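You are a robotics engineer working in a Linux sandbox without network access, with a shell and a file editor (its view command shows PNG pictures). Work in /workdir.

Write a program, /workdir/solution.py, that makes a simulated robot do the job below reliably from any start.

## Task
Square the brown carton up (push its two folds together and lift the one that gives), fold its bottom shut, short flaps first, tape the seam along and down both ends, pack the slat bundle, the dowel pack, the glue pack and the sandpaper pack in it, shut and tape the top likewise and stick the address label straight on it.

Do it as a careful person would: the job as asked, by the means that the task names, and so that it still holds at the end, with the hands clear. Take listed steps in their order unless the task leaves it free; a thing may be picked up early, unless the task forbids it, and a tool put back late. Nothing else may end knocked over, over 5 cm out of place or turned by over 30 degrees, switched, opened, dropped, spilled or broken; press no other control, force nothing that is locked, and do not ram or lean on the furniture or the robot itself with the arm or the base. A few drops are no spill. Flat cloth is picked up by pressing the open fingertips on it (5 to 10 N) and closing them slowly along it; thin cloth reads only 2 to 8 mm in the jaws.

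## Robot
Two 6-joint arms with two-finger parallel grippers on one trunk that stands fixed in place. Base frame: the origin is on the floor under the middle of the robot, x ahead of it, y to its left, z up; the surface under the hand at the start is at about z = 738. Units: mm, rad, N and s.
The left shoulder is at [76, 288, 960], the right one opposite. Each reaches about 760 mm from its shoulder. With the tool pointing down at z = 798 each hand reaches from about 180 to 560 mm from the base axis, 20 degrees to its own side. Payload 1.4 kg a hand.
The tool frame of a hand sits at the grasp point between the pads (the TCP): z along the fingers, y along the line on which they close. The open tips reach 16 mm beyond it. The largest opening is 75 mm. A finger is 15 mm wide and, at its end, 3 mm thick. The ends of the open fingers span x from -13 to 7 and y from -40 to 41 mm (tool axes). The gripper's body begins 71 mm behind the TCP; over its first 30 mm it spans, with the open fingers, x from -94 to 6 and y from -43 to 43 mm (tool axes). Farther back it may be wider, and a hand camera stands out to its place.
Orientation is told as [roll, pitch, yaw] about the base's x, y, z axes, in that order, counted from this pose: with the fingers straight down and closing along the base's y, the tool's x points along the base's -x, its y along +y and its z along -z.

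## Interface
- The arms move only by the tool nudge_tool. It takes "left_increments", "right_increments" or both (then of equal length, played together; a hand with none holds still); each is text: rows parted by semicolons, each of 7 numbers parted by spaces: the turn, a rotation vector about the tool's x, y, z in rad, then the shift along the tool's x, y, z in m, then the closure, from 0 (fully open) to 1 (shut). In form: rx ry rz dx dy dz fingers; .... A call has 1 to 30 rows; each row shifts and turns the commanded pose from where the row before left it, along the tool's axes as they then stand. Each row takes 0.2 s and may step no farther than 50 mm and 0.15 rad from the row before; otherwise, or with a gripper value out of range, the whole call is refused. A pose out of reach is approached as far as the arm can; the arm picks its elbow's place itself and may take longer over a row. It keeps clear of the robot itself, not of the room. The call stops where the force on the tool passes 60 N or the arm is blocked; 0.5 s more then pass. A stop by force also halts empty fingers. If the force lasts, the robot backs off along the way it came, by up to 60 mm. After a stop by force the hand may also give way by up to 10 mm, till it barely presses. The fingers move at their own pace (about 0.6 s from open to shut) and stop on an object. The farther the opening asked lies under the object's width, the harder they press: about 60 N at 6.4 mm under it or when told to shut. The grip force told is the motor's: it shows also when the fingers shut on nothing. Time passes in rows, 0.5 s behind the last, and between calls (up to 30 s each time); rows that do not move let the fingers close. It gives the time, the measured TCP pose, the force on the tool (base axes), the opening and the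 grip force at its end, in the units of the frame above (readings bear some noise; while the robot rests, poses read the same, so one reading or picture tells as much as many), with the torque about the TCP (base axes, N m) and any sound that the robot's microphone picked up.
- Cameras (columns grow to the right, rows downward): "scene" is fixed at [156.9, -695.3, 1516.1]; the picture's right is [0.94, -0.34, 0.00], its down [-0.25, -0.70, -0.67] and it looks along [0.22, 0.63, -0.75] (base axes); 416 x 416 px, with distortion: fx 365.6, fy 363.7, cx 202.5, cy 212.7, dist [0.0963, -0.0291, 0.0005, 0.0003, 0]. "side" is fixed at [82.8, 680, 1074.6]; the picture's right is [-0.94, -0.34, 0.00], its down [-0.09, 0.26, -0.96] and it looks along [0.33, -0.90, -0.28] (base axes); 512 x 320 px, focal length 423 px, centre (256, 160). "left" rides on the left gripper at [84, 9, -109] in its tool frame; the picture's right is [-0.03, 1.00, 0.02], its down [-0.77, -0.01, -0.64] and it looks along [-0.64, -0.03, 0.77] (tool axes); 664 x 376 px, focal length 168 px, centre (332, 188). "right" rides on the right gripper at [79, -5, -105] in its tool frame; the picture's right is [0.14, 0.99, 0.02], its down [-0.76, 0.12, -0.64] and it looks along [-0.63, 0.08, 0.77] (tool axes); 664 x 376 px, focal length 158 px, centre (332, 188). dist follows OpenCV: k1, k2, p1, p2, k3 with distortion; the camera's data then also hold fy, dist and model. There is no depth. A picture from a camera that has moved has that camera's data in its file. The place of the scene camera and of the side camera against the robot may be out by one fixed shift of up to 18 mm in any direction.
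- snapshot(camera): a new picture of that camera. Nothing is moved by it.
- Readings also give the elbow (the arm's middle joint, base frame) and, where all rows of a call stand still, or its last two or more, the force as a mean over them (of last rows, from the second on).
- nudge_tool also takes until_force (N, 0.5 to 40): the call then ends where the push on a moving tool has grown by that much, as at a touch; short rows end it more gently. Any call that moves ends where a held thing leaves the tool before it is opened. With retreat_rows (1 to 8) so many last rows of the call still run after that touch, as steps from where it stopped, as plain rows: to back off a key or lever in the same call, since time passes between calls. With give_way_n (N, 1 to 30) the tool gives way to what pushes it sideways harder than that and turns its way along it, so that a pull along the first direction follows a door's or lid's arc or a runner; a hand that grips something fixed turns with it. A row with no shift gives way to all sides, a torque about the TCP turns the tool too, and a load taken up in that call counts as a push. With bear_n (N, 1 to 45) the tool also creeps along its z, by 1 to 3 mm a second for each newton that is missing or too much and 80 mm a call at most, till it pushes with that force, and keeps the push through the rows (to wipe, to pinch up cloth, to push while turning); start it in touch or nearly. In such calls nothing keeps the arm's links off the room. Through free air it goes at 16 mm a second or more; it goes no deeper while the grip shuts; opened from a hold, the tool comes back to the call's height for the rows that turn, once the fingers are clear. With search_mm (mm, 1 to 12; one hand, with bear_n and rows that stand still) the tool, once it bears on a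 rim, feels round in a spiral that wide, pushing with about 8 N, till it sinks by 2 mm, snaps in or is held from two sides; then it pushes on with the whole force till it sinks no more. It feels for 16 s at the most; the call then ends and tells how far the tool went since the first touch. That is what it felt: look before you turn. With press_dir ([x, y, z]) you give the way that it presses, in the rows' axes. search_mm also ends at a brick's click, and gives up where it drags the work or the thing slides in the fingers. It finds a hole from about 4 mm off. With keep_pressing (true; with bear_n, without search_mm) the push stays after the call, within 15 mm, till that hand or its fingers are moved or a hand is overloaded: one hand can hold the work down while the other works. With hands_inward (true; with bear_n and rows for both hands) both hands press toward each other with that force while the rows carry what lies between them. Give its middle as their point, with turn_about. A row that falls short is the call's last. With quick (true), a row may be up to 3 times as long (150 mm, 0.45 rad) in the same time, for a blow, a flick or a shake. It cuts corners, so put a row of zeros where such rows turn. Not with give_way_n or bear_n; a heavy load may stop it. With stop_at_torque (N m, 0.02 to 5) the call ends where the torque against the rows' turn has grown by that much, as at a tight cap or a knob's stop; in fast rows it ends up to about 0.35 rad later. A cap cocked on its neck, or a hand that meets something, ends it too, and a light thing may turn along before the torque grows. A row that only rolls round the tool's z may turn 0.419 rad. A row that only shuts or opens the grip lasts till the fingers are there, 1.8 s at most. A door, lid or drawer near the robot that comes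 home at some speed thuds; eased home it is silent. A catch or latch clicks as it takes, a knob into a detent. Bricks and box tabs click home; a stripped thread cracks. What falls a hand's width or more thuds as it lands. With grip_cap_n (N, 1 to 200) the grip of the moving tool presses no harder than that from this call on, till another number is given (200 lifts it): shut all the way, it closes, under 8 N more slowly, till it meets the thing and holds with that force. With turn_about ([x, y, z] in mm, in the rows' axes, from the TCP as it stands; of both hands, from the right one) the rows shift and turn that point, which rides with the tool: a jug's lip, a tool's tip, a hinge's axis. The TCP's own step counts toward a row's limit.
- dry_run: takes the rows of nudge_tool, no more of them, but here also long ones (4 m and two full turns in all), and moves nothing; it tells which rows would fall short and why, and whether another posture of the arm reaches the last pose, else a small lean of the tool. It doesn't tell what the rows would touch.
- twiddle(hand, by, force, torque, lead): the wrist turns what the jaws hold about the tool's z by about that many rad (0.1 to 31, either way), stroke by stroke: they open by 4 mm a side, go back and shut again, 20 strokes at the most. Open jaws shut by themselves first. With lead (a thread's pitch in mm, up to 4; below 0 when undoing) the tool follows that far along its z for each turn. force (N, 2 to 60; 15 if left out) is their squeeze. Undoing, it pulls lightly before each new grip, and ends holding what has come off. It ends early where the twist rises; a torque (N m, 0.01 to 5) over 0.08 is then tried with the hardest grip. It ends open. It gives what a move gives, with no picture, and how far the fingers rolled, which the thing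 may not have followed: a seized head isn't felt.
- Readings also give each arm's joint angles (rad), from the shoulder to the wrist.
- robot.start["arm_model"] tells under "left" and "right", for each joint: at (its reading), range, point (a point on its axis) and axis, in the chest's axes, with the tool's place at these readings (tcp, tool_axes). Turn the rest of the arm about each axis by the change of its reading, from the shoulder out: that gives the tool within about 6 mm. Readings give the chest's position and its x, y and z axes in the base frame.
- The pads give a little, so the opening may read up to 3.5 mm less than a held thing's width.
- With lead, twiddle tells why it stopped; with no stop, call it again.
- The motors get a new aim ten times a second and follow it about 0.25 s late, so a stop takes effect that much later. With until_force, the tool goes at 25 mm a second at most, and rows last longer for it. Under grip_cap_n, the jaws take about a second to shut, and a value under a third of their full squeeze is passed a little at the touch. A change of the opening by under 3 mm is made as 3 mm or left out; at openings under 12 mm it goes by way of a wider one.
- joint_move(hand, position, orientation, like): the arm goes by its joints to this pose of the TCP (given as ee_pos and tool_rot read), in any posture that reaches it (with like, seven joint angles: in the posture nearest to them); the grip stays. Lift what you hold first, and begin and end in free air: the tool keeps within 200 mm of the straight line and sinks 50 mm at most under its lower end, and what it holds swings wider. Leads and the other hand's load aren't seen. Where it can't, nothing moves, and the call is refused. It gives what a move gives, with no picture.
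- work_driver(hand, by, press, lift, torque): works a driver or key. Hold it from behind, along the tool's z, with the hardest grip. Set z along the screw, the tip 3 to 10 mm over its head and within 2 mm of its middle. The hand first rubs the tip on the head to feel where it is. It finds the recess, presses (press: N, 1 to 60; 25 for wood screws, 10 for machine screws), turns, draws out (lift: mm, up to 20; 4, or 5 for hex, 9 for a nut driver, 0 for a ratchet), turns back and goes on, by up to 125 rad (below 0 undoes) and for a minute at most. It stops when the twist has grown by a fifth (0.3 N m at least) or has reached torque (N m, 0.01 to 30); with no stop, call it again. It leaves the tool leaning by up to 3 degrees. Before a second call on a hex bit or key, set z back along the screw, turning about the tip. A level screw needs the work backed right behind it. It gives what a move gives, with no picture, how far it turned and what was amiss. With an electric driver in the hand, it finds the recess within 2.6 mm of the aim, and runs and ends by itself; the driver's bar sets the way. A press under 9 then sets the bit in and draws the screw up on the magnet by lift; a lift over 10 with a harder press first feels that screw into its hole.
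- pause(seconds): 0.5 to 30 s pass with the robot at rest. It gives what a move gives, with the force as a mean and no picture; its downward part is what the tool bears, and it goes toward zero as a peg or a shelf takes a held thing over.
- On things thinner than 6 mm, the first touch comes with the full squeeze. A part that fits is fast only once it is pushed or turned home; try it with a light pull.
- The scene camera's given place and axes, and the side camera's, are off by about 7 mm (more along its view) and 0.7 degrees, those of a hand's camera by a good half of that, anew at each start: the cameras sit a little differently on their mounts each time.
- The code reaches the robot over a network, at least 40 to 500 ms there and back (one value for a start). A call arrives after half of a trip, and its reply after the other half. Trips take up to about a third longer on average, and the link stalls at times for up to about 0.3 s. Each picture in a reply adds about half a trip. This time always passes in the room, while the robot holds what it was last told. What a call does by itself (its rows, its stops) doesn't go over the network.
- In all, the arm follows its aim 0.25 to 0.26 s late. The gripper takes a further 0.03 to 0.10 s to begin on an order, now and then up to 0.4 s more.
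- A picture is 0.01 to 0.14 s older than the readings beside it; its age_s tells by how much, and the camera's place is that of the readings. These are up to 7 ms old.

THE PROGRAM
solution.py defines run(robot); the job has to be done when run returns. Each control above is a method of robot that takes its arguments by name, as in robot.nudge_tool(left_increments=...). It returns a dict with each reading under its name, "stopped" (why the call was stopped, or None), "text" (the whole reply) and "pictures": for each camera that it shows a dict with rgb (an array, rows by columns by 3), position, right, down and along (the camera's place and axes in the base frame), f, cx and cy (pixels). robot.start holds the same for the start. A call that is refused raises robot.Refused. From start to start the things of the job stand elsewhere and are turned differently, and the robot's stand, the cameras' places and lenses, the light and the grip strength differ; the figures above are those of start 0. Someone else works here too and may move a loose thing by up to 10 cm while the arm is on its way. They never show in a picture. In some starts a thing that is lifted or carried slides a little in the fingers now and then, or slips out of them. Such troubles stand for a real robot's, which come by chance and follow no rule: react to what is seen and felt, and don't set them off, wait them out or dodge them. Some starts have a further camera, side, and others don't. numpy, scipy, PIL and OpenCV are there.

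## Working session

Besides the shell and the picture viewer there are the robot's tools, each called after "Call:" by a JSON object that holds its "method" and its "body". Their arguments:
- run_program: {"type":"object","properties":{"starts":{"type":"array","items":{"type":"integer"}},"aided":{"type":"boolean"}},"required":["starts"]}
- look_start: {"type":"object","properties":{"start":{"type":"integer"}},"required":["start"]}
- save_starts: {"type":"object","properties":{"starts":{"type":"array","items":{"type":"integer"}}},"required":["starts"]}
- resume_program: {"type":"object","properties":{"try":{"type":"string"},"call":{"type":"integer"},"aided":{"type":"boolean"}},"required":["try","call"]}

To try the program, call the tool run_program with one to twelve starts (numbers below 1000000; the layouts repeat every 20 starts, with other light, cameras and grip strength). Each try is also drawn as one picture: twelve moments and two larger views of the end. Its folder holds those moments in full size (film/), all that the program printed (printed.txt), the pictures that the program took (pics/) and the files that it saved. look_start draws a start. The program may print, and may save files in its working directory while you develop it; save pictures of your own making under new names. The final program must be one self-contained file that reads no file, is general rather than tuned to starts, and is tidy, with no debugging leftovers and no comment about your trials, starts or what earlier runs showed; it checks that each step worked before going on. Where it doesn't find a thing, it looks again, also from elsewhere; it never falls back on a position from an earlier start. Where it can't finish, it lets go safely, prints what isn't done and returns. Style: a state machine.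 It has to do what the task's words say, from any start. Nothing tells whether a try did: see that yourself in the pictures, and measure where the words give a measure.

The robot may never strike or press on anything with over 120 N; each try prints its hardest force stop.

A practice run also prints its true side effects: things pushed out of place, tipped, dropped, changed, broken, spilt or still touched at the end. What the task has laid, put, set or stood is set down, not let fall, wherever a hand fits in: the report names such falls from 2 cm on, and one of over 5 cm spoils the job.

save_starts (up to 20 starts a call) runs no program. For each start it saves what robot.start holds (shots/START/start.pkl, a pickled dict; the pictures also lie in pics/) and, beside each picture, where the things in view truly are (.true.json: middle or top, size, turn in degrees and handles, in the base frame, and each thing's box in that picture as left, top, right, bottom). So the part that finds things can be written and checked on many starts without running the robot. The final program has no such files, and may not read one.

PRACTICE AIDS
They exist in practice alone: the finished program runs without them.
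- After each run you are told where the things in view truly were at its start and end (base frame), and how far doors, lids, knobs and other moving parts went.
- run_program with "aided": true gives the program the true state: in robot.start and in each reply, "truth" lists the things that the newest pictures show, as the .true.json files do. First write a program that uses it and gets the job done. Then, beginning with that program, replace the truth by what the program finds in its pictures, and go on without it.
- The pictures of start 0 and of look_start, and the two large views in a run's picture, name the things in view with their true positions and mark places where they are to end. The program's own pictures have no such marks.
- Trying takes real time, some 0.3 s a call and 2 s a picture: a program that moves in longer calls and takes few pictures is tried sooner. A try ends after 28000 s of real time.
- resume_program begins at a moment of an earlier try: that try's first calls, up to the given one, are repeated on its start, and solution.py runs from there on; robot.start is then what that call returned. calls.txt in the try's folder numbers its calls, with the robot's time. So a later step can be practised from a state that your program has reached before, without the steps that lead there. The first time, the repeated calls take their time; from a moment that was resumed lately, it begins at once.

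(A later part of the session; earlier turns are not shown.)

View /workdir/runs/094_start218/film.png

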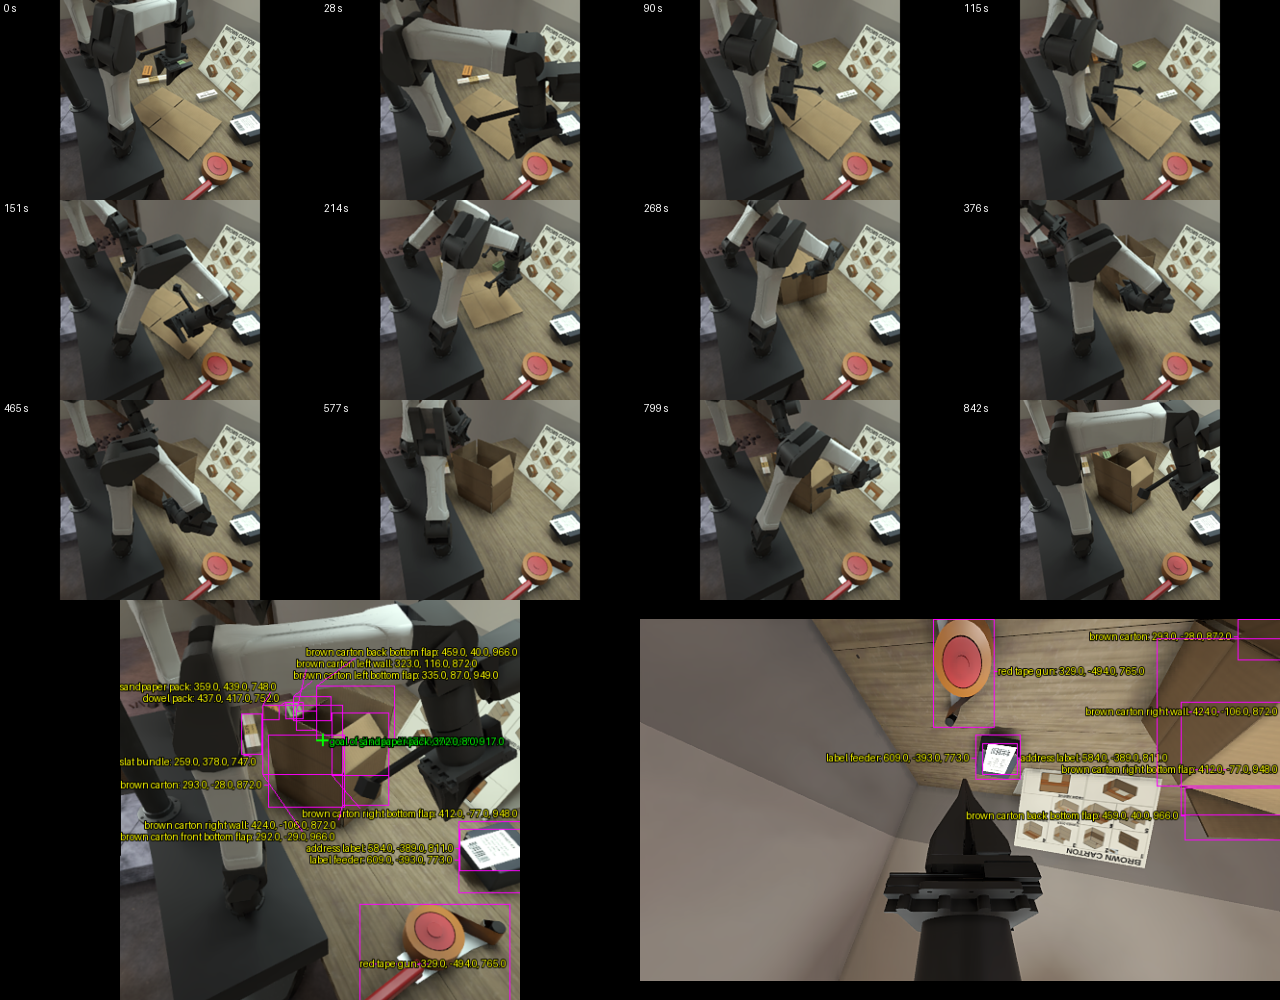

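```bash
cd /workdir/dev; cat bench.py; sed -n 1,110p job.py
```

```text
# ---------------------------------------------------------------- what is known of the bench, and skills for working at it
HOME = vec(-0.3, 0.0, 1.5, 1.2, 1.7, -0.2)
ASIDE = vec(-0.9, 0.0, 1.6, 1.2, 2.2, -0.2)
SURVEY = [HOME, (0.1, 0.5, 1.9, 1.3, 0.9, 1.1), (-0.5, 0.2, 2.2, 0.3, 1.1, 1.9), (0.1, 0.2, 2.3, -0.2, 1.3, 1.9),
          (0.5, 0.5, 1.4, 1.4, 2.1, 1.1), (-0.7, -0.1, 1.7, 1.3, 1.8, -0.4), (0.3, 0.6, 1.7, 1.1, 2.5, -1.6),
          (0.0, 0.2, 2.3, 1.0, 2.4, -1.8), (0.7, 0.1, 2.2, 1.4, 1.6, -1.8)]
HEADINGS = {"tape gun": range(-90, 91, 10), "flat carton": range(-132, -47, 6), "label": range(-40, 41, 10),
            "leaflet": range(-21, 22, 3)}
GUN_BALLS = vec((-140, -17, 0, 18), (-110, -17, 0, 18), (-80, -17, 0, 18), (140, -49, 14, 15), (140, -49, -14, 15),
                (128, -20, 16, 10), (128, -20, -16, 10), (100, -25, -12, 17),
                *[(35 + 30 * math.cos(a), 9 + 30 * math.sin(a), 0, 29) for a in np.radians(range(0, 360, 60))])
GUN_WEIGHT, GUN_CENTRE = 4.5, vec(15, -5, 0)
GRAIN_DEPTH = 1.0                       # mm by which the table's grain seems to lie under its top
NEAR = 18.0                             # mm by which a thing may be off its expected place without a new plan


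def balls_in_hand(thing, grip):
    """Balls that cover a held thing, in tool axes."""
    if thing.name == "tape gun":
        balls = GUN_BALLS
    else:
        (length, width), radius = thing.half[:2] - thing.half[2], thing.half[2]
        balls = vec(*[(x, y, 0, radius) for x in np.linspace(-length, length, 5) for y in (-width, width)])
    return np.column_stack([apply(inverse(grip), balls[:, :3]), balls[:, 3]])


def pack_grips(pack):
    """Tool poses in a pack's axes that take it by its width, and how much each is liked."""
    grips, liking = [], []
    alongs = (0, -20, 20, -38, 38) if pack.half[0] > 80 else (0,)
    for along, pitch, roll, flip in itertools.product(alongs, (0, -15, 15, 30, 42, -30), (0, -12, 12), (0, 1)):
        R = placed(along, 0, 0, math.pi * flip) @ about(0, rad(roll)) @ about(1, -rad(pitch)) @ frame((0, 0, 0), DOWN)
        lowest = apply(R, [(x, y, 16) for x in (-13, 7) for y in (-35, 35)])[:, 2].min()
        grips.append(shifted(R, -2 * R[:3, 0] * EX + EZ * (max(5 - pack.half[2], pack.half[2] - 24) - abs(roll) / 4 - lowest)))
        liking.append(-abs(pitch) / 8 - abs(roll) - abs(along) / 8)
    return np.array(grips), np.array(liking)


def pinches(half_width, depth):
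    """Tool poses that pinch a sheet near its edge (x is the sheet's normal, z points over the edge)."""
    grips = []
    for slant, along, flip in itertools.product(np.radians(range(-90, 91, 15)), np.linspace(-half_width, half_width, 7), (1, -1)):
        fingers = vec(0, -math.sin(slant), -math.cos(slant))
        grip = frame((0, along, depth), aim(fingers, flip * np.cross(EX, fingers)))
        body = np.column_stack([apply(grip, HAND_BALLS[:, :3]), HAND_BALLS[:, 3]])
        if gap_to_box(body, frame((0, 0, depth - 100)), vec(0, half_width + 15, 114)).min() > 3:
            grips.append(grip)
    return np.array(grips)


def above(hand, T, rise):
    """Tool poses over these. High up, the arm gets there only with the fingers leaning outward."""
    foot = placed(*np.moveaxis(T[..., :3, 3], -1, 0), np.arctan2(T[..., 1, 3] - 300 * SIDE[hand], T[..., 0, 3] - 60))
    along_jaws = rise * EZ - min(rise, 115) * T[..., 2:3, 1] * T[..., :3, 1]
    return shifted(foot @ about(1, -rad(max(rise - 115, 0) / 6)) @ inverse(foot) @ T, along_jaws)


def drawn_back(T, distance=55):
    return T @ placed(0, 0, -distance)


class Bench:
    def __init__(self, robot):
        self.arms = Arms(robot)
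        self.table, self.floor = None, 740.0
        self.things, self.packed, self.lost = {}, [], []
        self.carton = self.last_seen = None
        self.clarity = 0.55             # how well the carton has fitted its pictures of late
        self.doubts = []                # where a thing and the hand were when a quick look missed it
        self.mishaps = []               # the hands' aims when the step in work went wrong
        self.held = {}                  # hand: the thing and the tool's pose in its axes

    # ------------------------------------------------------------ room to move
    def around(self, *without):
        """Boxes for the table, the walls behind and beside it, and the things on it but the carton."""
        skipped = [*without, *self.packed, *(thing for thing, _ in self.held.values())]
        boxes = [(self.table, TABLE_HALF * (3, 3, 1)), (self.table @ frame(TABLE_HALF * (2, 0, 0)), TABLE_HALF * (1, 3, 20)),
                 (self.table @ frame(TABLE_HALF * (0, -2.05, 0)), TABLE_HALF * (3, 1, 20))]
        return boxes + [box for thing in self.things.values() if thing not in skipped for box in thing.boxes()]

    def scene(self, *without):
        return self.around(*without) + self.carton.boxes()

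    def on_table(self, points, margin=0.0):
        return covered(points, [(self.table, TABLE_HALF)], -margin)

    def plan(self, options, scenes, purpose):
        """The way for each hand that works. A hand that doesn't is taken out of the other's way."""
        options = {h: o._replace(liking=o.liking - 25 * self.has_failed(h, o.poses)) for h, o in options.items()}
        score, ways = choose(options, scenes)
        if score < ENOUGH:
            raise Trouble(f"there is no room to {purpose}")
        for hand, way in ways.items():
            if OTHER[hand] not in ways:
                q = np.vstack([self.arms.joints(hand), joints_for(hand, options[hand].poses[way])[0]])
                self.make_way(OTHER[hand], arm_balls(hand, np.linspace(q[:-1], q[1:], 3).reshape(-1, 6), 40).reshape(1, -1, 4),
                              scenes[len(scenes) // 2] + scenes[-1])
        return ways

    def has_failed(self, hand, ways):
        """How often each way has gone wrong in this step."""
        return sum(((np.linalg.norm(ways[..., :3, 3] - aims[hand][:3, 3], axis=-1) < 60)
                    & (np.linalg.norm(ways[..., :3, :3] - aims[hand][:3, :3], axis=(-1, -2)) < 0.6)).any(-1) for aims in self.mishaps)

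    def handiest(self, options, scenes):
        return max(options, key=lambda h: rate(h, options[h], scenes).max())

    def make_way(self, hand, balls, boxes):
        own = self.arms.balls(hand)
        if (gap_between(own, balls)[0] < 70 or gap_to_boxes(own, boxes)[0] < 30) and not len(self.arms.carried[hand]):
            self.take_view(hand, self.carton.pose()[:3, 3], avoid=balls, boxes=boxes)

    def go(self, goals):
        """Takes the hands to free poses, one after the other."""
        arms = self.arms
        room = {h: arm_balls(h, joints_for(h, T)[0], arms.width(h), arms.carried[h]) for h, T in goals.items()}
        gap = lambda h: gap_between(room[h], arms.balls(OTHER[h]))[0]
        order = sorted(goals, key=gap, reverse=True)
        if gap(order[0]) < 15 or not arms.route(order[0], goals[order[0]], self.scene()):
            arms.travel(OTHER[order[0]], tool_pose(OTHER[order[0]], ASIDE), self.scene())
        for hand in order:
            arms.travel(hand, goals[hand], self.scene())

    def back_off(self, hand):
        """Draws a hand away from whatever it is close to."""
        T = self.arms.pose(hand)
        ways = np.array([unit(d) for d in itertools.product((-1, 0, 1), (-1, 0, 1), (0, 1, 3)) if any(d)] + [-T[:3, 2]])
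        poses = shifted(T, ways[:, None] * vec(20, 40, 60)[:, None])
        q, margin = joints_for(hand, poses)
        balls = arm_balls(hand, q.reshape(-1, 6), self.arms.width(hand), self.arms.carried[hand])
        gaps = np.min([gap_to_self(hand, balls), gap_between(balls, self.arms.balls(OTHER[hand])),
                       gap_to_boxes(balls, self.scene())], 0).reshape(-1, 3)
        merit = np.minimum(gaps, 30).sum(1) - 15 * ways @ T[:3, 2] + 2000 * np.minimum(margin.min(1) - 0.04, 0)
        self.arms.move({hand: [T, poses[merit.argmax(), -1]]}, step=15)

    # ------------------------------------------------------------ looking
    def take_stock(self, views):
        """Learns the arms' errors, the table and where everything lies from one or more rounds of views of the whole table."""
        latest = views[-2 * len(SURVEY):]
        least = 0.33 * len(latest) / len(views)
        errors, height, _ = calibrate(views, self.arms.errors, self.floor, [match_marks], (20, 20, 8, 8, 3, 3, 1.5, 1.5, 1, 1))
        errors, height, _ = calibrate(views, errors, height, [match_grain], (6, 3, 2, 1, 1, 1))
        flat = self.find_all(latest, find_table(views, height), ["tape gun", "flat carton"], 0.1)["flat carton"]
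        for tolerances in ((4, 2, 1, 1), (1, 0.5, 0.5, 0.5)):
            errors, height, share = calibrate(views, errors, height, [match_marks, match_grain], tolerances, flat.boxes())
        if share < 0.4:
            raise Trouble("the views of the table don't agree")
        height += GRAIN_DEPTH
        self.table, self.floor = find_table(views, height), height
        self.things = self.find_all(latest, self.table, KINDS, max(least, 0.1))
        self.arms.errors = errors
        self.arms.aimed = {h: self.arms.pose(h) for h in HANDS}
        self.carton = self.last_seen = Carton(0, 0, height, 0, SQUARE, rad(88)).moved(self.things.pop("flat carton").pose)

    @staticmethod
    def find_all(views, table, names, least):
        """Finds the things one by one; of the packs, which are much alike, always the clearest first."""
        found, (ahead, aside, _) = {}, apply(inverse(table), MAP).transpose(2, 0, 1)
        while len(found) < len(names):
            waiting = [Thing(name) for name in names if name not in found]
            sightings = [(thing, thing.search(views, table, [box for other in found.values() for box in other.boxes()],
                                              {"leaflet": ahead > 0, "label": aside < 150}.get(thing.name, True),
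                                              yaw_of(table) + np.radians(HEADINGS.get(thing.name, range(0, 180, 12)))))
                         for thing in (waiting if waiting[0].name in PACKS else waiting[:1])]
            thing, sighting = max(sightings, key=lambda s: s[1][2])
            thing.pose, thing.half, thing.clarity = sighting
            if thing.clarity < least:
                raise Trouble(f"the {thing.name} isn't found")
            found[thing.name] = thing
        return found

    def take_view(self, hand, target, distances=(290, 400), avoid=None, boxes=(), unlike=(), facing=EZ):
        """Takes a hand to where its camera sees the target's face, from another side than the cameras at unlike."""
        poses = viewpoints(target, distances)
        scores, q = rate(hand, Options(poses[:, None], self.arms.width(hand), touching=0), [self.around()]), joints_for(hand, poses)[0]
        poses, q = poses[scores >= 20], q[scores >= 20]
        if not len(q):
            raise Trouble(f"the {hand} camera can't get a view")
        balls, sights = arm_balls(hand, q, self.arms.width(hand)), (poses @ CAMERA)[:, :3, 3] - target
        others = [self.arms.balls(OTHER[hand])] + ([] if avoid is None else [avoid])
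        gap = np.min([gap_between(balls, b) - 35 for b in others] + [gap_to_boxes(balls, [*self.scene(), *boxes])], 0)
        merit = np.minimum(gap, 40) - 2 * np.abs(q - self.arms.joints(hand)).max(1) + np.minimum(SIDE[hand] * poses[:, 1, 3] - 100, 0) / 12
        screens = TRUNK + ([] if covered(target, [self.footprint(self.carton)]) else self.carton.boxes())
        for offset in vec((0, 0, 0), (70, 0, 0), (-70, 0, 0), (0, 70, 0), (0, -70, 0)):
            merit -= 8 * (first_hit(target + offset, sights - offset, *map(np.array, zip(*screens))) < 1)
        sights /= np.linalg.norm(sights, axis=1, keepdims=True)
        merit += 80 * np.minimum(sights @ facing, 0.5)
        for eye in unlike:
            merit -= 20 * np.maximum(sights @ unit(eye - target), 0.3)
        self.arms.travel(hand, poses[merit.argmax()] if gap[merit.argmax()] > 5 else tool_pose(hand, ASIDE), self.scene())

    def views_of(self, target, hands, distances=(290, 400), views=()):
        """These views and one more from each of the hands, each from another side."""
        views = list(views)
        for hand in hands:
            if not len(self.arms.carried[hand]):
                self.take_view(hand, target, distances, unlike=[view.pose[:3, 3] for view in views])
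                views.append(self.arms.look(hand))
        return views

    def see_carton(self, views, reach=10, tries=0, least=0.45):
        guesses = [self.carton]
        if reach > 100:
            guesses += [self.carton._replace(pitch=pitch, yaw=self.carton.yaw + rad(turned), shear=0.0)
                        for pitch, turned in ((0.0, 0), (0.0, 90), (SQUARE, 0), (SQUARE, 180))]
        fits = [guess.fit(views, reach, tries) for guess in guesses]
        if tries and apart(self.last_seen.pose(), self.carton.pose()) > NEAR:
            fits.append(self.last_seen.fit(views, reach, tries // 2))
        carton, fit = max(fits, key=lambda found: found[1] + 0.04 * (found is fits[0]))
        NOTE.append("q%.2f" % fit)
        if fit < least * self.clarity:
            return False
        self.carton = self.last_seen = carton
        self.clarity = np.clip(0.7 * self.clarity + 0.3 * fit, 0.4, 0.7)
        return True

    def inspect(self):
        """Looks the carton over from two sides, and from more, and farther afield, if that leaves doubt."""
        views = []
        for distances, *search in (((290, 400), 30, 8, 0.65), ((330, 460), 80, 30, 0.6), ((380, 520), 130, 25, 0.5)):
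            views = self.views_of(self.carton.pose()[:3, 3], HANDS, distances, views)
            if self.see_carton(views, *search):
                return
        raise Trouble("the carton isn't found")

    def is_new_doubt(self, pose):
        """Notes that a quick look has missed a thing at this pose. If it did so before and the thing was there, the view is to blame."""
        case = np.r_[pose[:3, 3], min((self.arms.tip(h) for h in HANDS), key=lambda tip: np.linalg.norm(tip - pose[:3, 3]))]
        self.doubts.append(case)
        return all(np.abs(case - other).max() > 10 for other in self.doubts[:-1])

    def glance(self):
        """Looks at the carton from where the hands are, just before they touch it."""
        before = self.carton
        if not self.see_carton([self.arms.look(h) for h in HANDS]) or apart(before.pose(), self.carton.pose()) > NEAR:
            if self.is_new_doubt(before.pose()):
                raise Moved("the carton has moved")
            self.carton = before

    def see_thing(self, thing, views, reach):
        """Takes the thing to be where it seems to be, within so many mm of its last place, and tells whether that is sure."""
        others = [box for other in self.things.values() if other is not thing for box in other.boxes()] + [self.footprint(self.carton)]
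        yaws = yaw_of(thing.pose) + np.radians({"tape gun": range(-180, 180, 10), "label": range(-50, 51, 10)}.get(thing.name, range(-84, 85, 12)))
< truncated lines 246-312 >
...ong with fingertips. With a clamping force they go right down to the table."""
        options, stages = self.shove_options(start, goal, contacts, steepness)
        ways = self.plan(options, [scene_at(T) for T in stages], "push it along")

        def pose(hand, T, gap, up=0.0, force=0.0):
            point, out = contacts[hand]
            tip = apply(T, point + gap * out + (up + table[hand]) * EZ)
            return self.touching(hand, options[hand].poses[ways[hand], 0, :3, :3], tip, -force * T[:3, :3] @ out)

        table = {h: 0.0 for h in HANDS}
        for hand in contacts:
            self.arms.grip(hand, 0)
        self.go({h: pose(h, start, 22, 50) for h in contacts})
        start = check()
        self.arms.move({h: pose(h, start, 18, 25) for h in contacts}, step=10)
        if clamp:
            table = self.feel_table(lambda h, up: pose(h, start, 18, up))
        way = [blend(start, goal, s) for s in np.linspace(0, 1 + 8 / apart(start, goal), 12)]
        for steps in ([(start, 18), (start, 3), *[(T, 3, 0, clamp) for T in way]], [(goal, 3), (goal, 18), (goal, 22, 50)]):
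            self.arms.move({h: [pose(h, *step) for step in steps] for h in contacts}, step=10)

    def slide_carton(self, goal):
        """Slides the lying carton between two fingertips at its folds, or turns or pushes the shut one by its walls."""
        carton, start = self.carton, self.carton.place()
        if carton.pitch:
            fold = 204 if carton.shear > 1 else 124
            choices = [{h: (vec(-SIDE[h] * fold, ahead, 0.5), -SIDE[h] * EX) for h in HANDS} for ahead in (0, 35, -35, 70, -70, 100, 115)]
        else:
            shift, turned, height = (inverse(start) @ goal)[:3, 3], wrap(yaw_of(goal) - carton.yaw), top_of(carton)[2, 3] - self.floor - 25
            walls = [(vec(-80 * np.sign(turned), 89, 0), EY), (vec(124, 55 * np.sign(turned), 0), EX)]
            choices = []
            if np.abs(shift).max() > 150 * abs(turned):
                back = -np.sign(shift) * np.eye(3)[np.abs(shift).argmax()]
                walls, goal, height = [(back * (124, 89, 0), back)], start @ frame(np.abs(back) * shift), min(height, 110)
                choices = [{h: ((back + 0.82 * s * SIDE[h] * np.cross(back, EZ)) * (124, 89, 0) + height * EZ, back) for h in HANDS} for s in (1, -1)]
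            choices[:0] = [{h: (s * SIDE[h] * point + height * EZ, s * SIDE[h] * out) for h in HANDS} for s in (1, -1) for point, out in walls]
        scene_at = lambda T: self.around() + carton.moved(T).boxes()

        def rating(*way):
            options, stages = self.shove_options(start, *way)
            return min(choose(options, [scene_at(T) for T in stages])[0], 20)

        def check():
            self.glance()
            return self.carton.place()

        tries = []
        places = goal, blend(start, goal, 0.6), shifted(start, (goal - start)[:3, 3] * 0.4), blend(start, goal, 0.3)
        for steepness, place in itertools.product((0.7, 0.2), places):
            tries += [(rating(place, contacts, steepness), place, contacts, steepness) for contacts in choices]
            score, place, contacts, steepness = max(tries, key=lambda t: t[0])
            if score >= 12:
                break
        self.shove(start, place, contacts, steepness, 4.0 if carton.pitch else 0.0, scene_at, check)
        self.carton = self.carton.moved(place)
        self.inspect()

    # ------------------------------------------------------------ picking up and putting down
    def carry_options(self, thing, grips, liking, goals, rise):
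        """For each hand, every grip with every goal: over the thing, at it, over the goal and at that."""
        last = (goals[:, None] @ grips).reshape(-1, 4, 4)
        first, liking = np.tile(thing.pose @ grips, (len(goals), 1, 1)), np.broadcast_to(liking, (len(goals), len(grips))).ravel()
        return {h: Options(np.stack([above(h, first, 55), first, above(h, last, rise), last], 1), self.jaws_for(thing) - 8, liking=liking)
                for h in HANDS}

    @staticmethod
    def width_of(thing):
        return 2 * (GUN_HANDLE[1] if thing.name == "tape gun" else thing.half)[1]

    def jaws_for(self, thing):
        return WIDEST if side_of(thing.pose) % 2 else min(self.width_of(thing) + 26, WIDEST)

    def holds(self, hand):
        thing = self.held[hand][0]
        return -10 < self.arms.width(hand) - self.width_of(thing) < (42 if side_of(thing.pose) % 2 else 10)

    def pick(self, thing, hand, grip, rise):
        arms, firmly = self.arms, thing.name == "tape gun"
        arms.grip(hand, self.jaws_for(thing))
        self.go({hand: above(hand, thing.pose @ grip, 55)})
        self.check_on(thing, hand)
        thing.home = thing.pose if thing.home is None else thing.home
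        arms.move({hand: [above(hand, thing.pose @ grip, up) for up in (45, 0)]}, step=12)
        if not firmly:
            arms.settle(hand)
        arms.grip(hand, 0, 200 if firmly else 22)
        grip = inverse(thing.pose) @ blend(thing.pose @ grip, arms.pose(hand), 0.5)
        self.held[hand], arms.carried[hand] = (thing, grip), balls_in_hand(thing, grip)
        if firmly:
            arms.weight[hand] = GUN_WEIGHT, apply(inverse(grip), GUN_CENTRE)
        if self.holds(hand):
            arms.move({hand: above(hand, thing.pose @ grip, rise)}, step=12)
        if not self.holds(hand):
            raise Trouble(f"the {thing.name} isn't in the hand")

    def put_down(self, hand, goal, rise=55):
        """Lowers the held thing, which hangs over its goal, and lets go of it."""
        arms, (thing, grip) = self.arms, self.held[hand]
        if self.holds(hand):
            arms.move({hand: [above(hand, goal @ grip, up) for up in (min(rise, 115), 10, -3)]}, step=15, rows=3)
        if not self.holds(hand):
            raise Trouble(f"the {thing.name} has slipped out")
        if thing.name in PACKS:
            arms.settle(hand)
        else:
            arms.weight[hand] = 0.0, TIP
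            arms.move({hand: shifted(goal @ grip, -3 * EZ)}, rows=3)
        arms.grip(hand, min(arms.width(hand) + (14 if thing.name in PACKS else 30), WIDEST))
        self.forget_load(hand)
        thing.pose = goal
        if thing.name in PACKS:
            self.part_with(thing, hand, goal @ grip)
        arms.move({hand: [above(hand, goal @ grip, up) for up in (np.clip(rise, 55, 115), max(rise, 55))]}, step=20)

    def part_with(self, pack, hand, T):
        """Lifts the open hand a little from a pose. A pack that clings to a finger is set down again and twisted off."""
        arms, before = self.arms, self.arms.look(hand)
        top = apply(pack.pose, np.stack(np.meshgrid(np.linspace(-0.9, 0.9, 30), np.linspace(-0.8, 0.8, 15), 1), -1)[:, :, 0] * pack.half)
        pixels = before.project(top)
        for twist in (8, -8, 14, -14):
            arms.move({hand: above(hand, T, 22)}, step=8)
            after = arms.look(hand)
            came, stayed = (np.std(after.colours(p) - before.colours(pixels), axis=(0, 1)).sum() for p in (pixels, after.project(top)))
            LOG("     part %.2f %.2f" % (came, stayed), "CLINGS" * int(came < 0.85 * stayed))
            if came >= 0.85 * stayed:
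                return
            arms.move({hand: [shifted(T, -8 * EZ), shifted(T @ frame(TIP) @ about(1, rad(twist)) @ frame(-TIP), -12 * EZ), T]}, step=4)
        self.lost.append(pack)
        raise Trouble(f"the {pack.name} clings to a finger")

    def forget_load(self, hand):
        del self.held[hand]
        self.arms.carried[hand], self.arms.weight[hand] = NO_BALLS, (0.0, TIP)

    def is_free(self, thing, poses, zones=(), margin=22.0):
        """Whether the thing would lie on the table at these poses, off all other things and out of the zones."""
        boxes = thing.boxes(np.eye(4))
        spread = np.stack(np.meshgrid(np.linspace(-1, 1, 5), (-1, 1), 0), -1).reshape(-1, 3)
        rim = np.vstack([apply(part, spread * half) for part, half in boxes])
        points = rim @ poses[..., :3, :3].swapaxes(-1, -2) + poses[..., None, :3, 3]
        others = [box for other in self.things.values() if other is not thing for box in other.boxes()] + [self.footprint(self.carton)]
        borne = self.on_table(points[..., len(spread) * (len(boxes) > 1):, :], margin)
        return borne.all(-1) & ~(covered(points, others + TRUNK[:1], margin) | covered(points, zones)).any(-1)


# ---------------------------------------------------------------- the job
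SHORT, LONG = (0, 2), (1, 3)
END = {"right": 0, "left": 2}           # the carton's side that each hand works on
BROAD = {"right": 3, "left": 1}
FLAP_GRIPS = [pinches(reach - 20, FLAP - 14) for reach in REACH_OF_WALL[::-1]] * 2
BACKING = [(0, -14, gap, 0) for gap in (22, 0, 0, 0, 0, 30)]
TAPING_GRIP = frame((-45, -17.5, -4), turn(EY, rad(-10)) @ turn(EZ, math.pi) @ DOWN)
GRIPS_ON_HANDLE = [(x, -17.5, -3, pitch) for x, pitch in ((-115, -48), (-100, -32), (-85, -15), (-68, 0), (-66, 15), (-66, 30), (-66, 42))]
GRIPS_TO_DRAG = [(x, -17.5, -3, pitch) for x in (-90, -115, -138) for pitch in range(-30, 46, 15)]
GRIPS_ON_ROLL = [(35, 9, 30, pitch) for pitch in range(-60, 61, 20)]
ROLLER = placed(140.5, -49.5, 0, rad(45))
# The roller's way, from the middle of the carton's top: along the seam, up, the gun's tilt, and its push along and up.
UP_THE_WALL = [(165, -65, 45, 0, 0), (140, -65, 45, 0, 0), (137, -65, 45, -5, 0), (137, -32, 45, -5, 0), (137, -4, 45, -5, 0),
               (143, 8, 45, 0, 0), (140, 36, 45, 0, 0)]
ALONG_THE_TOP = [(106, 36, 40, 0, 0), (106, 11, 40, 0, 0), (106, 13, 40, 0, -4), (68, 13, 40, 0, -4), (25, 13, 40, 0, -4),
                 (-18, 13, 40, 0, -4), (-12, 50, 40, 0, 0)]
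# The pads' way as the carton is turned over: out from its end, ahead of its middle and above the table.
TIPPING = [(30, -66, 149), (0, -66, 149), (0, -52, 237), (0, -48, 205), (0, -4, 173), (0, 0, 153), (30, 0, 153)]
LABEL_GRIPS = np.array([placed(-47, -aside * math.sin(slant), 0) @ about(1, rad(dip)) @ about(2, slant) @ frame((0, 0, 0), aim(EX, flip * EY))
                        @ placed(3, 0, -9) for slant in np.radians(range(-75, 76, 15)) for aside in (10, 26) for dip in (32, 25, 38) for flip in (1, -1)])
LABEL_SPOTS = np.array([placed(0, aside, 0, yaw) for aside in (42, -42) for yaw in (0, math.pi)])
HANGING_LABEL = vec(*[(x, y, z) for x, z in ((-5, -35), (10, -80)) for y in (-28, 0, 28)])
LAYING = placed(vec(66, 62, 45, 25, 10, 0), 0, vec(130, 100, 80, 58, 38, 19))
DABS = [(25, 0), (-10, 0), (-42, -22), (-42, 22), (0, 24), (42, 22), (42, -22), (0, -24)]
MOST_SETBACKS, MOST_VISITS = 6, {"clear_space": 35, "stand_up": 60, "ready_gun": 35, "pack": 40, "recover": 70}


def stroke(angle, deepest, distance, force):
    """Steps that push a flap over and let it back: its angle, the fingertips' distance from its hinge and its face, and their push."""
    first, last = math.degrees(angle), 0.53 * deepest
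    return [(first, 58, 22, 0), (first, 58, 0, 0), (first + 12, 60, 0, 0.6 * force), (deepest, distance, 0, force),
            (last, 54, 0, 0), (last, 54, 30, 0)]


def lower_pad(turns):
    return TIP - np.sign(turns[..., 2, 1, None]) * EY * WIDEST / 2


def top_of(carton):
    return carton.pose() @ placed(0, 0, TOP)


def gun_poses(carton, rows, grip=TAPING_GRIP):
    along, up, tilt = np.transpose(rows)[:3]
    return top_of(carton)[..., None, :, :] @ placed(along, 0, up) @ about(0, SQUARE) @ about(2, -np.radians(tilt)) @ inverse(ROLLER) @ grip


def gun_options(carton):
    poses = gun_poses(carton, UP_THE_WALL[::3] + ALONG_THE_TOP[2::3])
    return Options(poses.reshape(-1, *poses.shape[-3:]), 22, np.column_stack([apply(inverse(TAPING_GRIP), GUN_BALLS[:, :3]), GUN_BALLS[:, 3] - 6]))


def taping_options(carton):
    """The right hand's way with the gun, and how the open left one may hold both flaps down meanwhile."""
    holds = np.array([placed(along, 0, 4, rad(heading)) @ about(1, rad(-tilt)) @ about(2, math.pi * flip) @ frame(-DOWN @ TIP, DOWN)
                      for along in (-72, -84, -96) for heading in (0, -15, 15, 30) for tilt in (0, 12, 24, 36) for flip in (0, 1)])
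    return {"right": gun_options(carton),
            "left": Options(np.repeat((top_of(carton) @ holds)[:, None], 5, 1), WIDEST, liking=20 * np.abs(holds[:, 1, 1]) + holds[:, 0, 3] / 4)}


def gun_grips(side, rolls, rows=GRIPS_ON_HANDLE):
    """Grips from above for a gun that rests on this side, and how much each is liked. On its edge it can be taken by its roll too."""
    x, y, up, pitch, roll, flip = np.transpose([(*row, roll, flip) for row in rows + GRIPS_ON_ROLL * (side % 2) for roll in rolls for flip in (0, math.pi)])
    grips = placed(x, y, 0) @ about(0, np.radians(roll - 90 * side)) @ about(1, -np.radians(pitch)) @ placed(0, 0, up, flip) @ frame((0, 0, 0), DOWN)
    return grips, -np.abs(x + 40) / 4 - np.abs(pitch) / 10 - 0.7 * np.abs(roll)


def gun_core(gun):
    """The part of the gun's roll that a hand has to keep off, even while the fingers are about the roll."""
    return [(gun.pose @ placed(35, 9, 0), vec(40, 40, 14))]


def squaring_poses(place):
    """The hands beside the folds of the flat carton, and the right one pushing it over."""
    lean = lambda tilt: place[..., :3, :3] @ aim((math.sin(rad(tilt)), 0, -math.cos(rad(tilt))), -EY)
    at = lambda x, z, tilt: frame((place @ (x, 0, z, 1))[..., :3] - lean(tilt) @ TIP, lean(tilt))
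    return {"left": np.stack([at(-228, 45, 50), at(-228, 0, 50), at(-207, 0, 50)], -3),
            "right": np.stack([at(228, 45, -50), at(228, 0, -50), at(-25, 165, -50)], -3)}


def drawn_out(T):
    return shifted(T, T[..., :3, 2] * (-36, -36, 0))


def pinning_options(spot, holding):
    """The left fingertips pin the label while the right hand draws out from where it holds it; then they go all over it."""
    points = apply(spot, [(50, 0, 70), (25, 0, 0), (25, 0, 0), (-42, 22, 0), (-42, -22, 0)])
    return {"right": Options(np.array([[holding, holding, drawn_out(holding)] + [tool_pose("right", ASIDE)] * 2]), 12),
            "left": Options(tips_at(points, TURNS), liking=-10 * TURNS[:, 2, 2])}


class Job(Bench):
    """The states of the job. Each one looks at how things stand, does one step if that is needed, and names the next state."""

    def __init__(self, robot):
        super().__init__(robot)
        self.views, self.places = [], {}
        self.strips, self.label_grip, self.label_spot, self.label_stuck = 0, None, None, False
        self.visits, self.setbacks, self.interrupted = Counter(), Counter(), None

    def end_in_work(self):
        return "top" if self.carton.other_flaps else "bottom"

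    # ------------------------------------------------------------ getting ready
    def survey(self):
        arms = self.arms
        unknown = [(np.eye(4), vec(2000, 2000, 825)), (placed(1550, 0, 0), vec(1000, 2000, 1020))]
        for hand in sorted(HANDS, key=lambda h: -SIDE[h] * arms.tip(h)[1]):
```

```bash
cd /workdir; cat runs/094_start218/printed.txt; wc -l runs/094_start218/calls.txt; sed -n 255,262p runs/094_start218/calls.txt | cut -c1-400; ls runs/094_start218; cat dev/arms.py
```

```text
clear space: the glue pack has moved
fold short: the flap hasn't gone down
fold short: the flap hasn't gone down
fold short: the flap hasn't gone down
fold short: the flap hasn't gone down
fold short: the flap hasn't gone down
fold short: the flap hasn't gone down
Not done: shutting and taping its bottom, packing it, shutting and taping its top, sticking the label on
471 runs/094_start218/calls.txt
255 474.0 s nudge_tool
256 475.7 s nudge_tool
257 475.8 s snapshot
258 476.6 s nudge_tool
259 476.7 s snapshot
260 480.6 s nudge_tool
261 482.3 s nudge_tool
262 482.4 s snapshot
calls.txt
film
film.png
pics
printed.txt
solution.py


# ---------------------------------------------------------------- moving the arms
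TIP = vec(-3, 0, 16)                    # the end of the shut fingers, in tool axes
CAMERA = frame((82, 0, -107), aim((-0.64, 0, 0.77), EY))
WIDEST = 75.0


class Trouble(Exception):
    """A step didn't work."""


class Moved(Trouble):
    """A thing has moved or slipped since the step was planned."""


class Arms:
    """Both arms. Poses are true ones: the errors of the motors' readings are taken out here."""

    def __init__(self, robot):
        self.robot, self.reading = robot, robot.start
        self.errors = {h: 0 * ERROR_SPREAD for h in HANDS}
        self.opening = {h: WIDEST for h in HANDS}
        self.carried = {h: NO_BALLS for h in HANDS}
        self.weight = {h: (0.0, TIP) for h in HANDS}
        self.command = {h: self.read_pose(h) for h in HANDS}
        self.aimed = {h: self.pose(h) for h in HANDS}
        self.rests = {h: math.inf for h in HANDS}

    def read_pose(self, hand):
        return frame(self.reading[hand + "_ee_pos"], Rotation.from_euler("xyz", self.reading[hand + "_tool_rot"]).as_matrix() @ DOWN)

    def read_joints(self, hand):
        return np.delete(self.reading[hand + "_joint angles"], 2)

    def joints(self, hand):
        q = self.read_joints(hand)
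        strain = np.clip(q - joints_for(hand, self.command[hand])[0], -0.5, 0.5)
        return q + sag(q) + self.errors[hand][:6] + JOINT_FLEX * JOINT_STIFFNESS * strain

    def pose(self, hand):
        return shifted(tool_pose(hand, self.joints(hand)), self.errors[hand][12:])

    def tip(self, hand):
        return apply(self.pose(hand), TIP)

    def width(self, hand):
        return self.reading[hand + "_gripper_width"]

    def force(self, hand):
        return vec(*self.reading[hand + "_force"])

    def balls(self, hand):
        return arm_balls(hand, self.joints(hand), self.width(hand), self.carried[hand]) + (*self.errors[hand][12:], 0)

    def motor_pose(self, hand, T):
        """What the motors are told so that the loaded arm comes to a true pose."""
        q = joints_for(hand, shifted(T, -self.errors[hand][12:]))[0]
        weight, centre = self.weight[hand]
        if weight:
            q = q + jacobian(hand, q, centre)[2] * weight * (1 / JOINT_STIFFNESS + JOINT_FLEX)
        return tool_pose(hand, within_limits(hand, q - sag(q) - self.errors[hand][:6]))

    def move(self, paths, step=30.0, rows=1):
        """Moves the hands together through their poses, by at most step mm in a row."""
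        paths = {h: np.reshape(path, (-1, 4, 4)) for h, path in paths.items()}
        tracks = {h: [self.command[h]] for h in paths}
        for i in range(max(map(len, paths.values()))):
            legs = {h: (tracks[h][-1], self.motor_pose(h, path[min(i, len(path) - 1)])) for h, path in paths.items()}
            changes = [inverse(A) @ B for A, B in legs.values()]
            n = math.ceil(max([rows] + [np.linalg.norm(D[:3, 3]) / step for D in changes]
                              + [np.linalg.norm(to_rotvec(D[:3, :3])) / 0.13 for D in changes]))
            for h, (A, B) in legs.items():
                tracks[h] += [blend(A, B, (k + 1) / n) for k in range(n)]
        self.aimed.update({h: path[-1] for h, path in paths.items()})
        for first in range(0, len(tracks[h]) - 1, 30):
            self.play({h: track[first:first + 31] for h, track in tracks.items()})

    def play(self, tracks, **settings):
        rows = {}
        for h, track in tracks.items():
            changes = [inverse(A) @ B for A, B in zip(track, track[1:])]
            rows[h + "_increments"] = ";".join(" ".join(f"{v:.7f}" for v in (
                *to_rotvec(D[:3, :3]), *D[:3, 3] / 1000, 1 - self.opening[h] / WIDEST)) for D in changes)
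        try:
            self.reading = self.robot.nudge_tool(**rows, **settings)
        except self.robot.Refused as refusal:
            raise Trouble(f"the move is refused: {refusal}") from refusal
        moving = any(track[0] is not track[-1] for track in tracks.values())
        stopped, short_row = self.reading["stopped"], moving and re.search(r"out of reach.*?(\d+)", self.reading["text"])
        for h, track in tracks.items():
            self.command[h] = track[:int(short_row[1]) + 1][-1] if short_row else self.read_pose(h) if stopped else track[-1]
        if stopped or short_row:
            for h in tracks:
                self.aimed[h], self.rests[h] = self.pose(h), 1
            raise (Moved if "left the tool" in str(stopped) else Trouble)(f"the move ended early: {stopped or 'out of reach'}")

    def settle(self, hand):
        """Moves the hand on by as much as the joints' friction has kept it from its aim."""
        self.move({hand: shifted(self.aimed[hand], np.clip(apply(self.aimed[hand], TIP) - self.tip(hand), -9, 9))}, rows=2)

    def grip(self, hand, opening, force=200):
        if opening != self.opening[hand]:
            self.opening[hand] = opening
            self.play({hand: [self.command[hand]] * 3}, grip_cap_n=force)

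    def wait(self, seconds):
        self.reading = self.robot.pause(seconds=seconds)

    def route(self, hand, goal, boxes, alone=False):
        """Poses that lead to a goal, clear of the boxes and of the other arm; None if there is no way."""
        other = self.balls(OTHER[hand])

        def gap(q):
            balls = arm_balls(hand, q, self.width(hand), self.carried[hand])
            return np.min([gap_to_self(hand, balls), gap_between(balls, other) + (1000 if alone else -10), gap_to_boxes(balls, boxes)], 0)

        ends = joints_for(hand, self.aimed[hand])[0], joints_for(hand, goal)[0]
        path = find_path(*ends, gap, 35.0) or find_path(*ends, gap, 20.0)
        if path is None:
            return None
        way = np.r_[0, np.cumsum(np.abs(np.diff(path, axis=0) * (1.4, 1.4, 1.2, 1, 1, 1)).max(1) + 1e-9)]
        shares = np.linspace(0, way[-1], int(way[-1] / 0.085) + 2)[1:]
        return [tool_pose(hand, q) for q in np.column_stack([np.interp(shares, way, angles) for angles in np.transpose(path)])]

    def travel(self, hand, goal, boxes):
        """Goes through free air. After a move that ended early the command is in doubt, and the next places of rest tell it."""
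        path = self.route(hand, goal, boxes)
        if not path:
            raise Trouble(f"the {hand} arm finds no free way")
        self.move({hand: path}, step=45)
        if self.rests[hand] < 15 and not self.weight[hand][0] and np.linalg.norm(self.force(hand)) < 4:
            self.rests[hand] += 0.7
            self.command[hand] = blend(self.command[hand], self.read_pose(hand), 1 / self.rests[hand])
            self.move({hand: goal})
        if np.linalg.norm(self.tip(hand) - apply(goal, TIP)) > 30:
            raise Trouble(f"the {hand} arm met something on its way")

    def look(self, hand):
        picture = self.robot.snapshot(camera=hand)["pictures"][hand]
        view = View(hand, picture, self.read_pose(hand), {h: self.joints(h) - self.errors[h][:6] for h in HANDS},
                    {h: self.width(h) for h in HANDS})
        return view.place(self.errors, self.carried)
```

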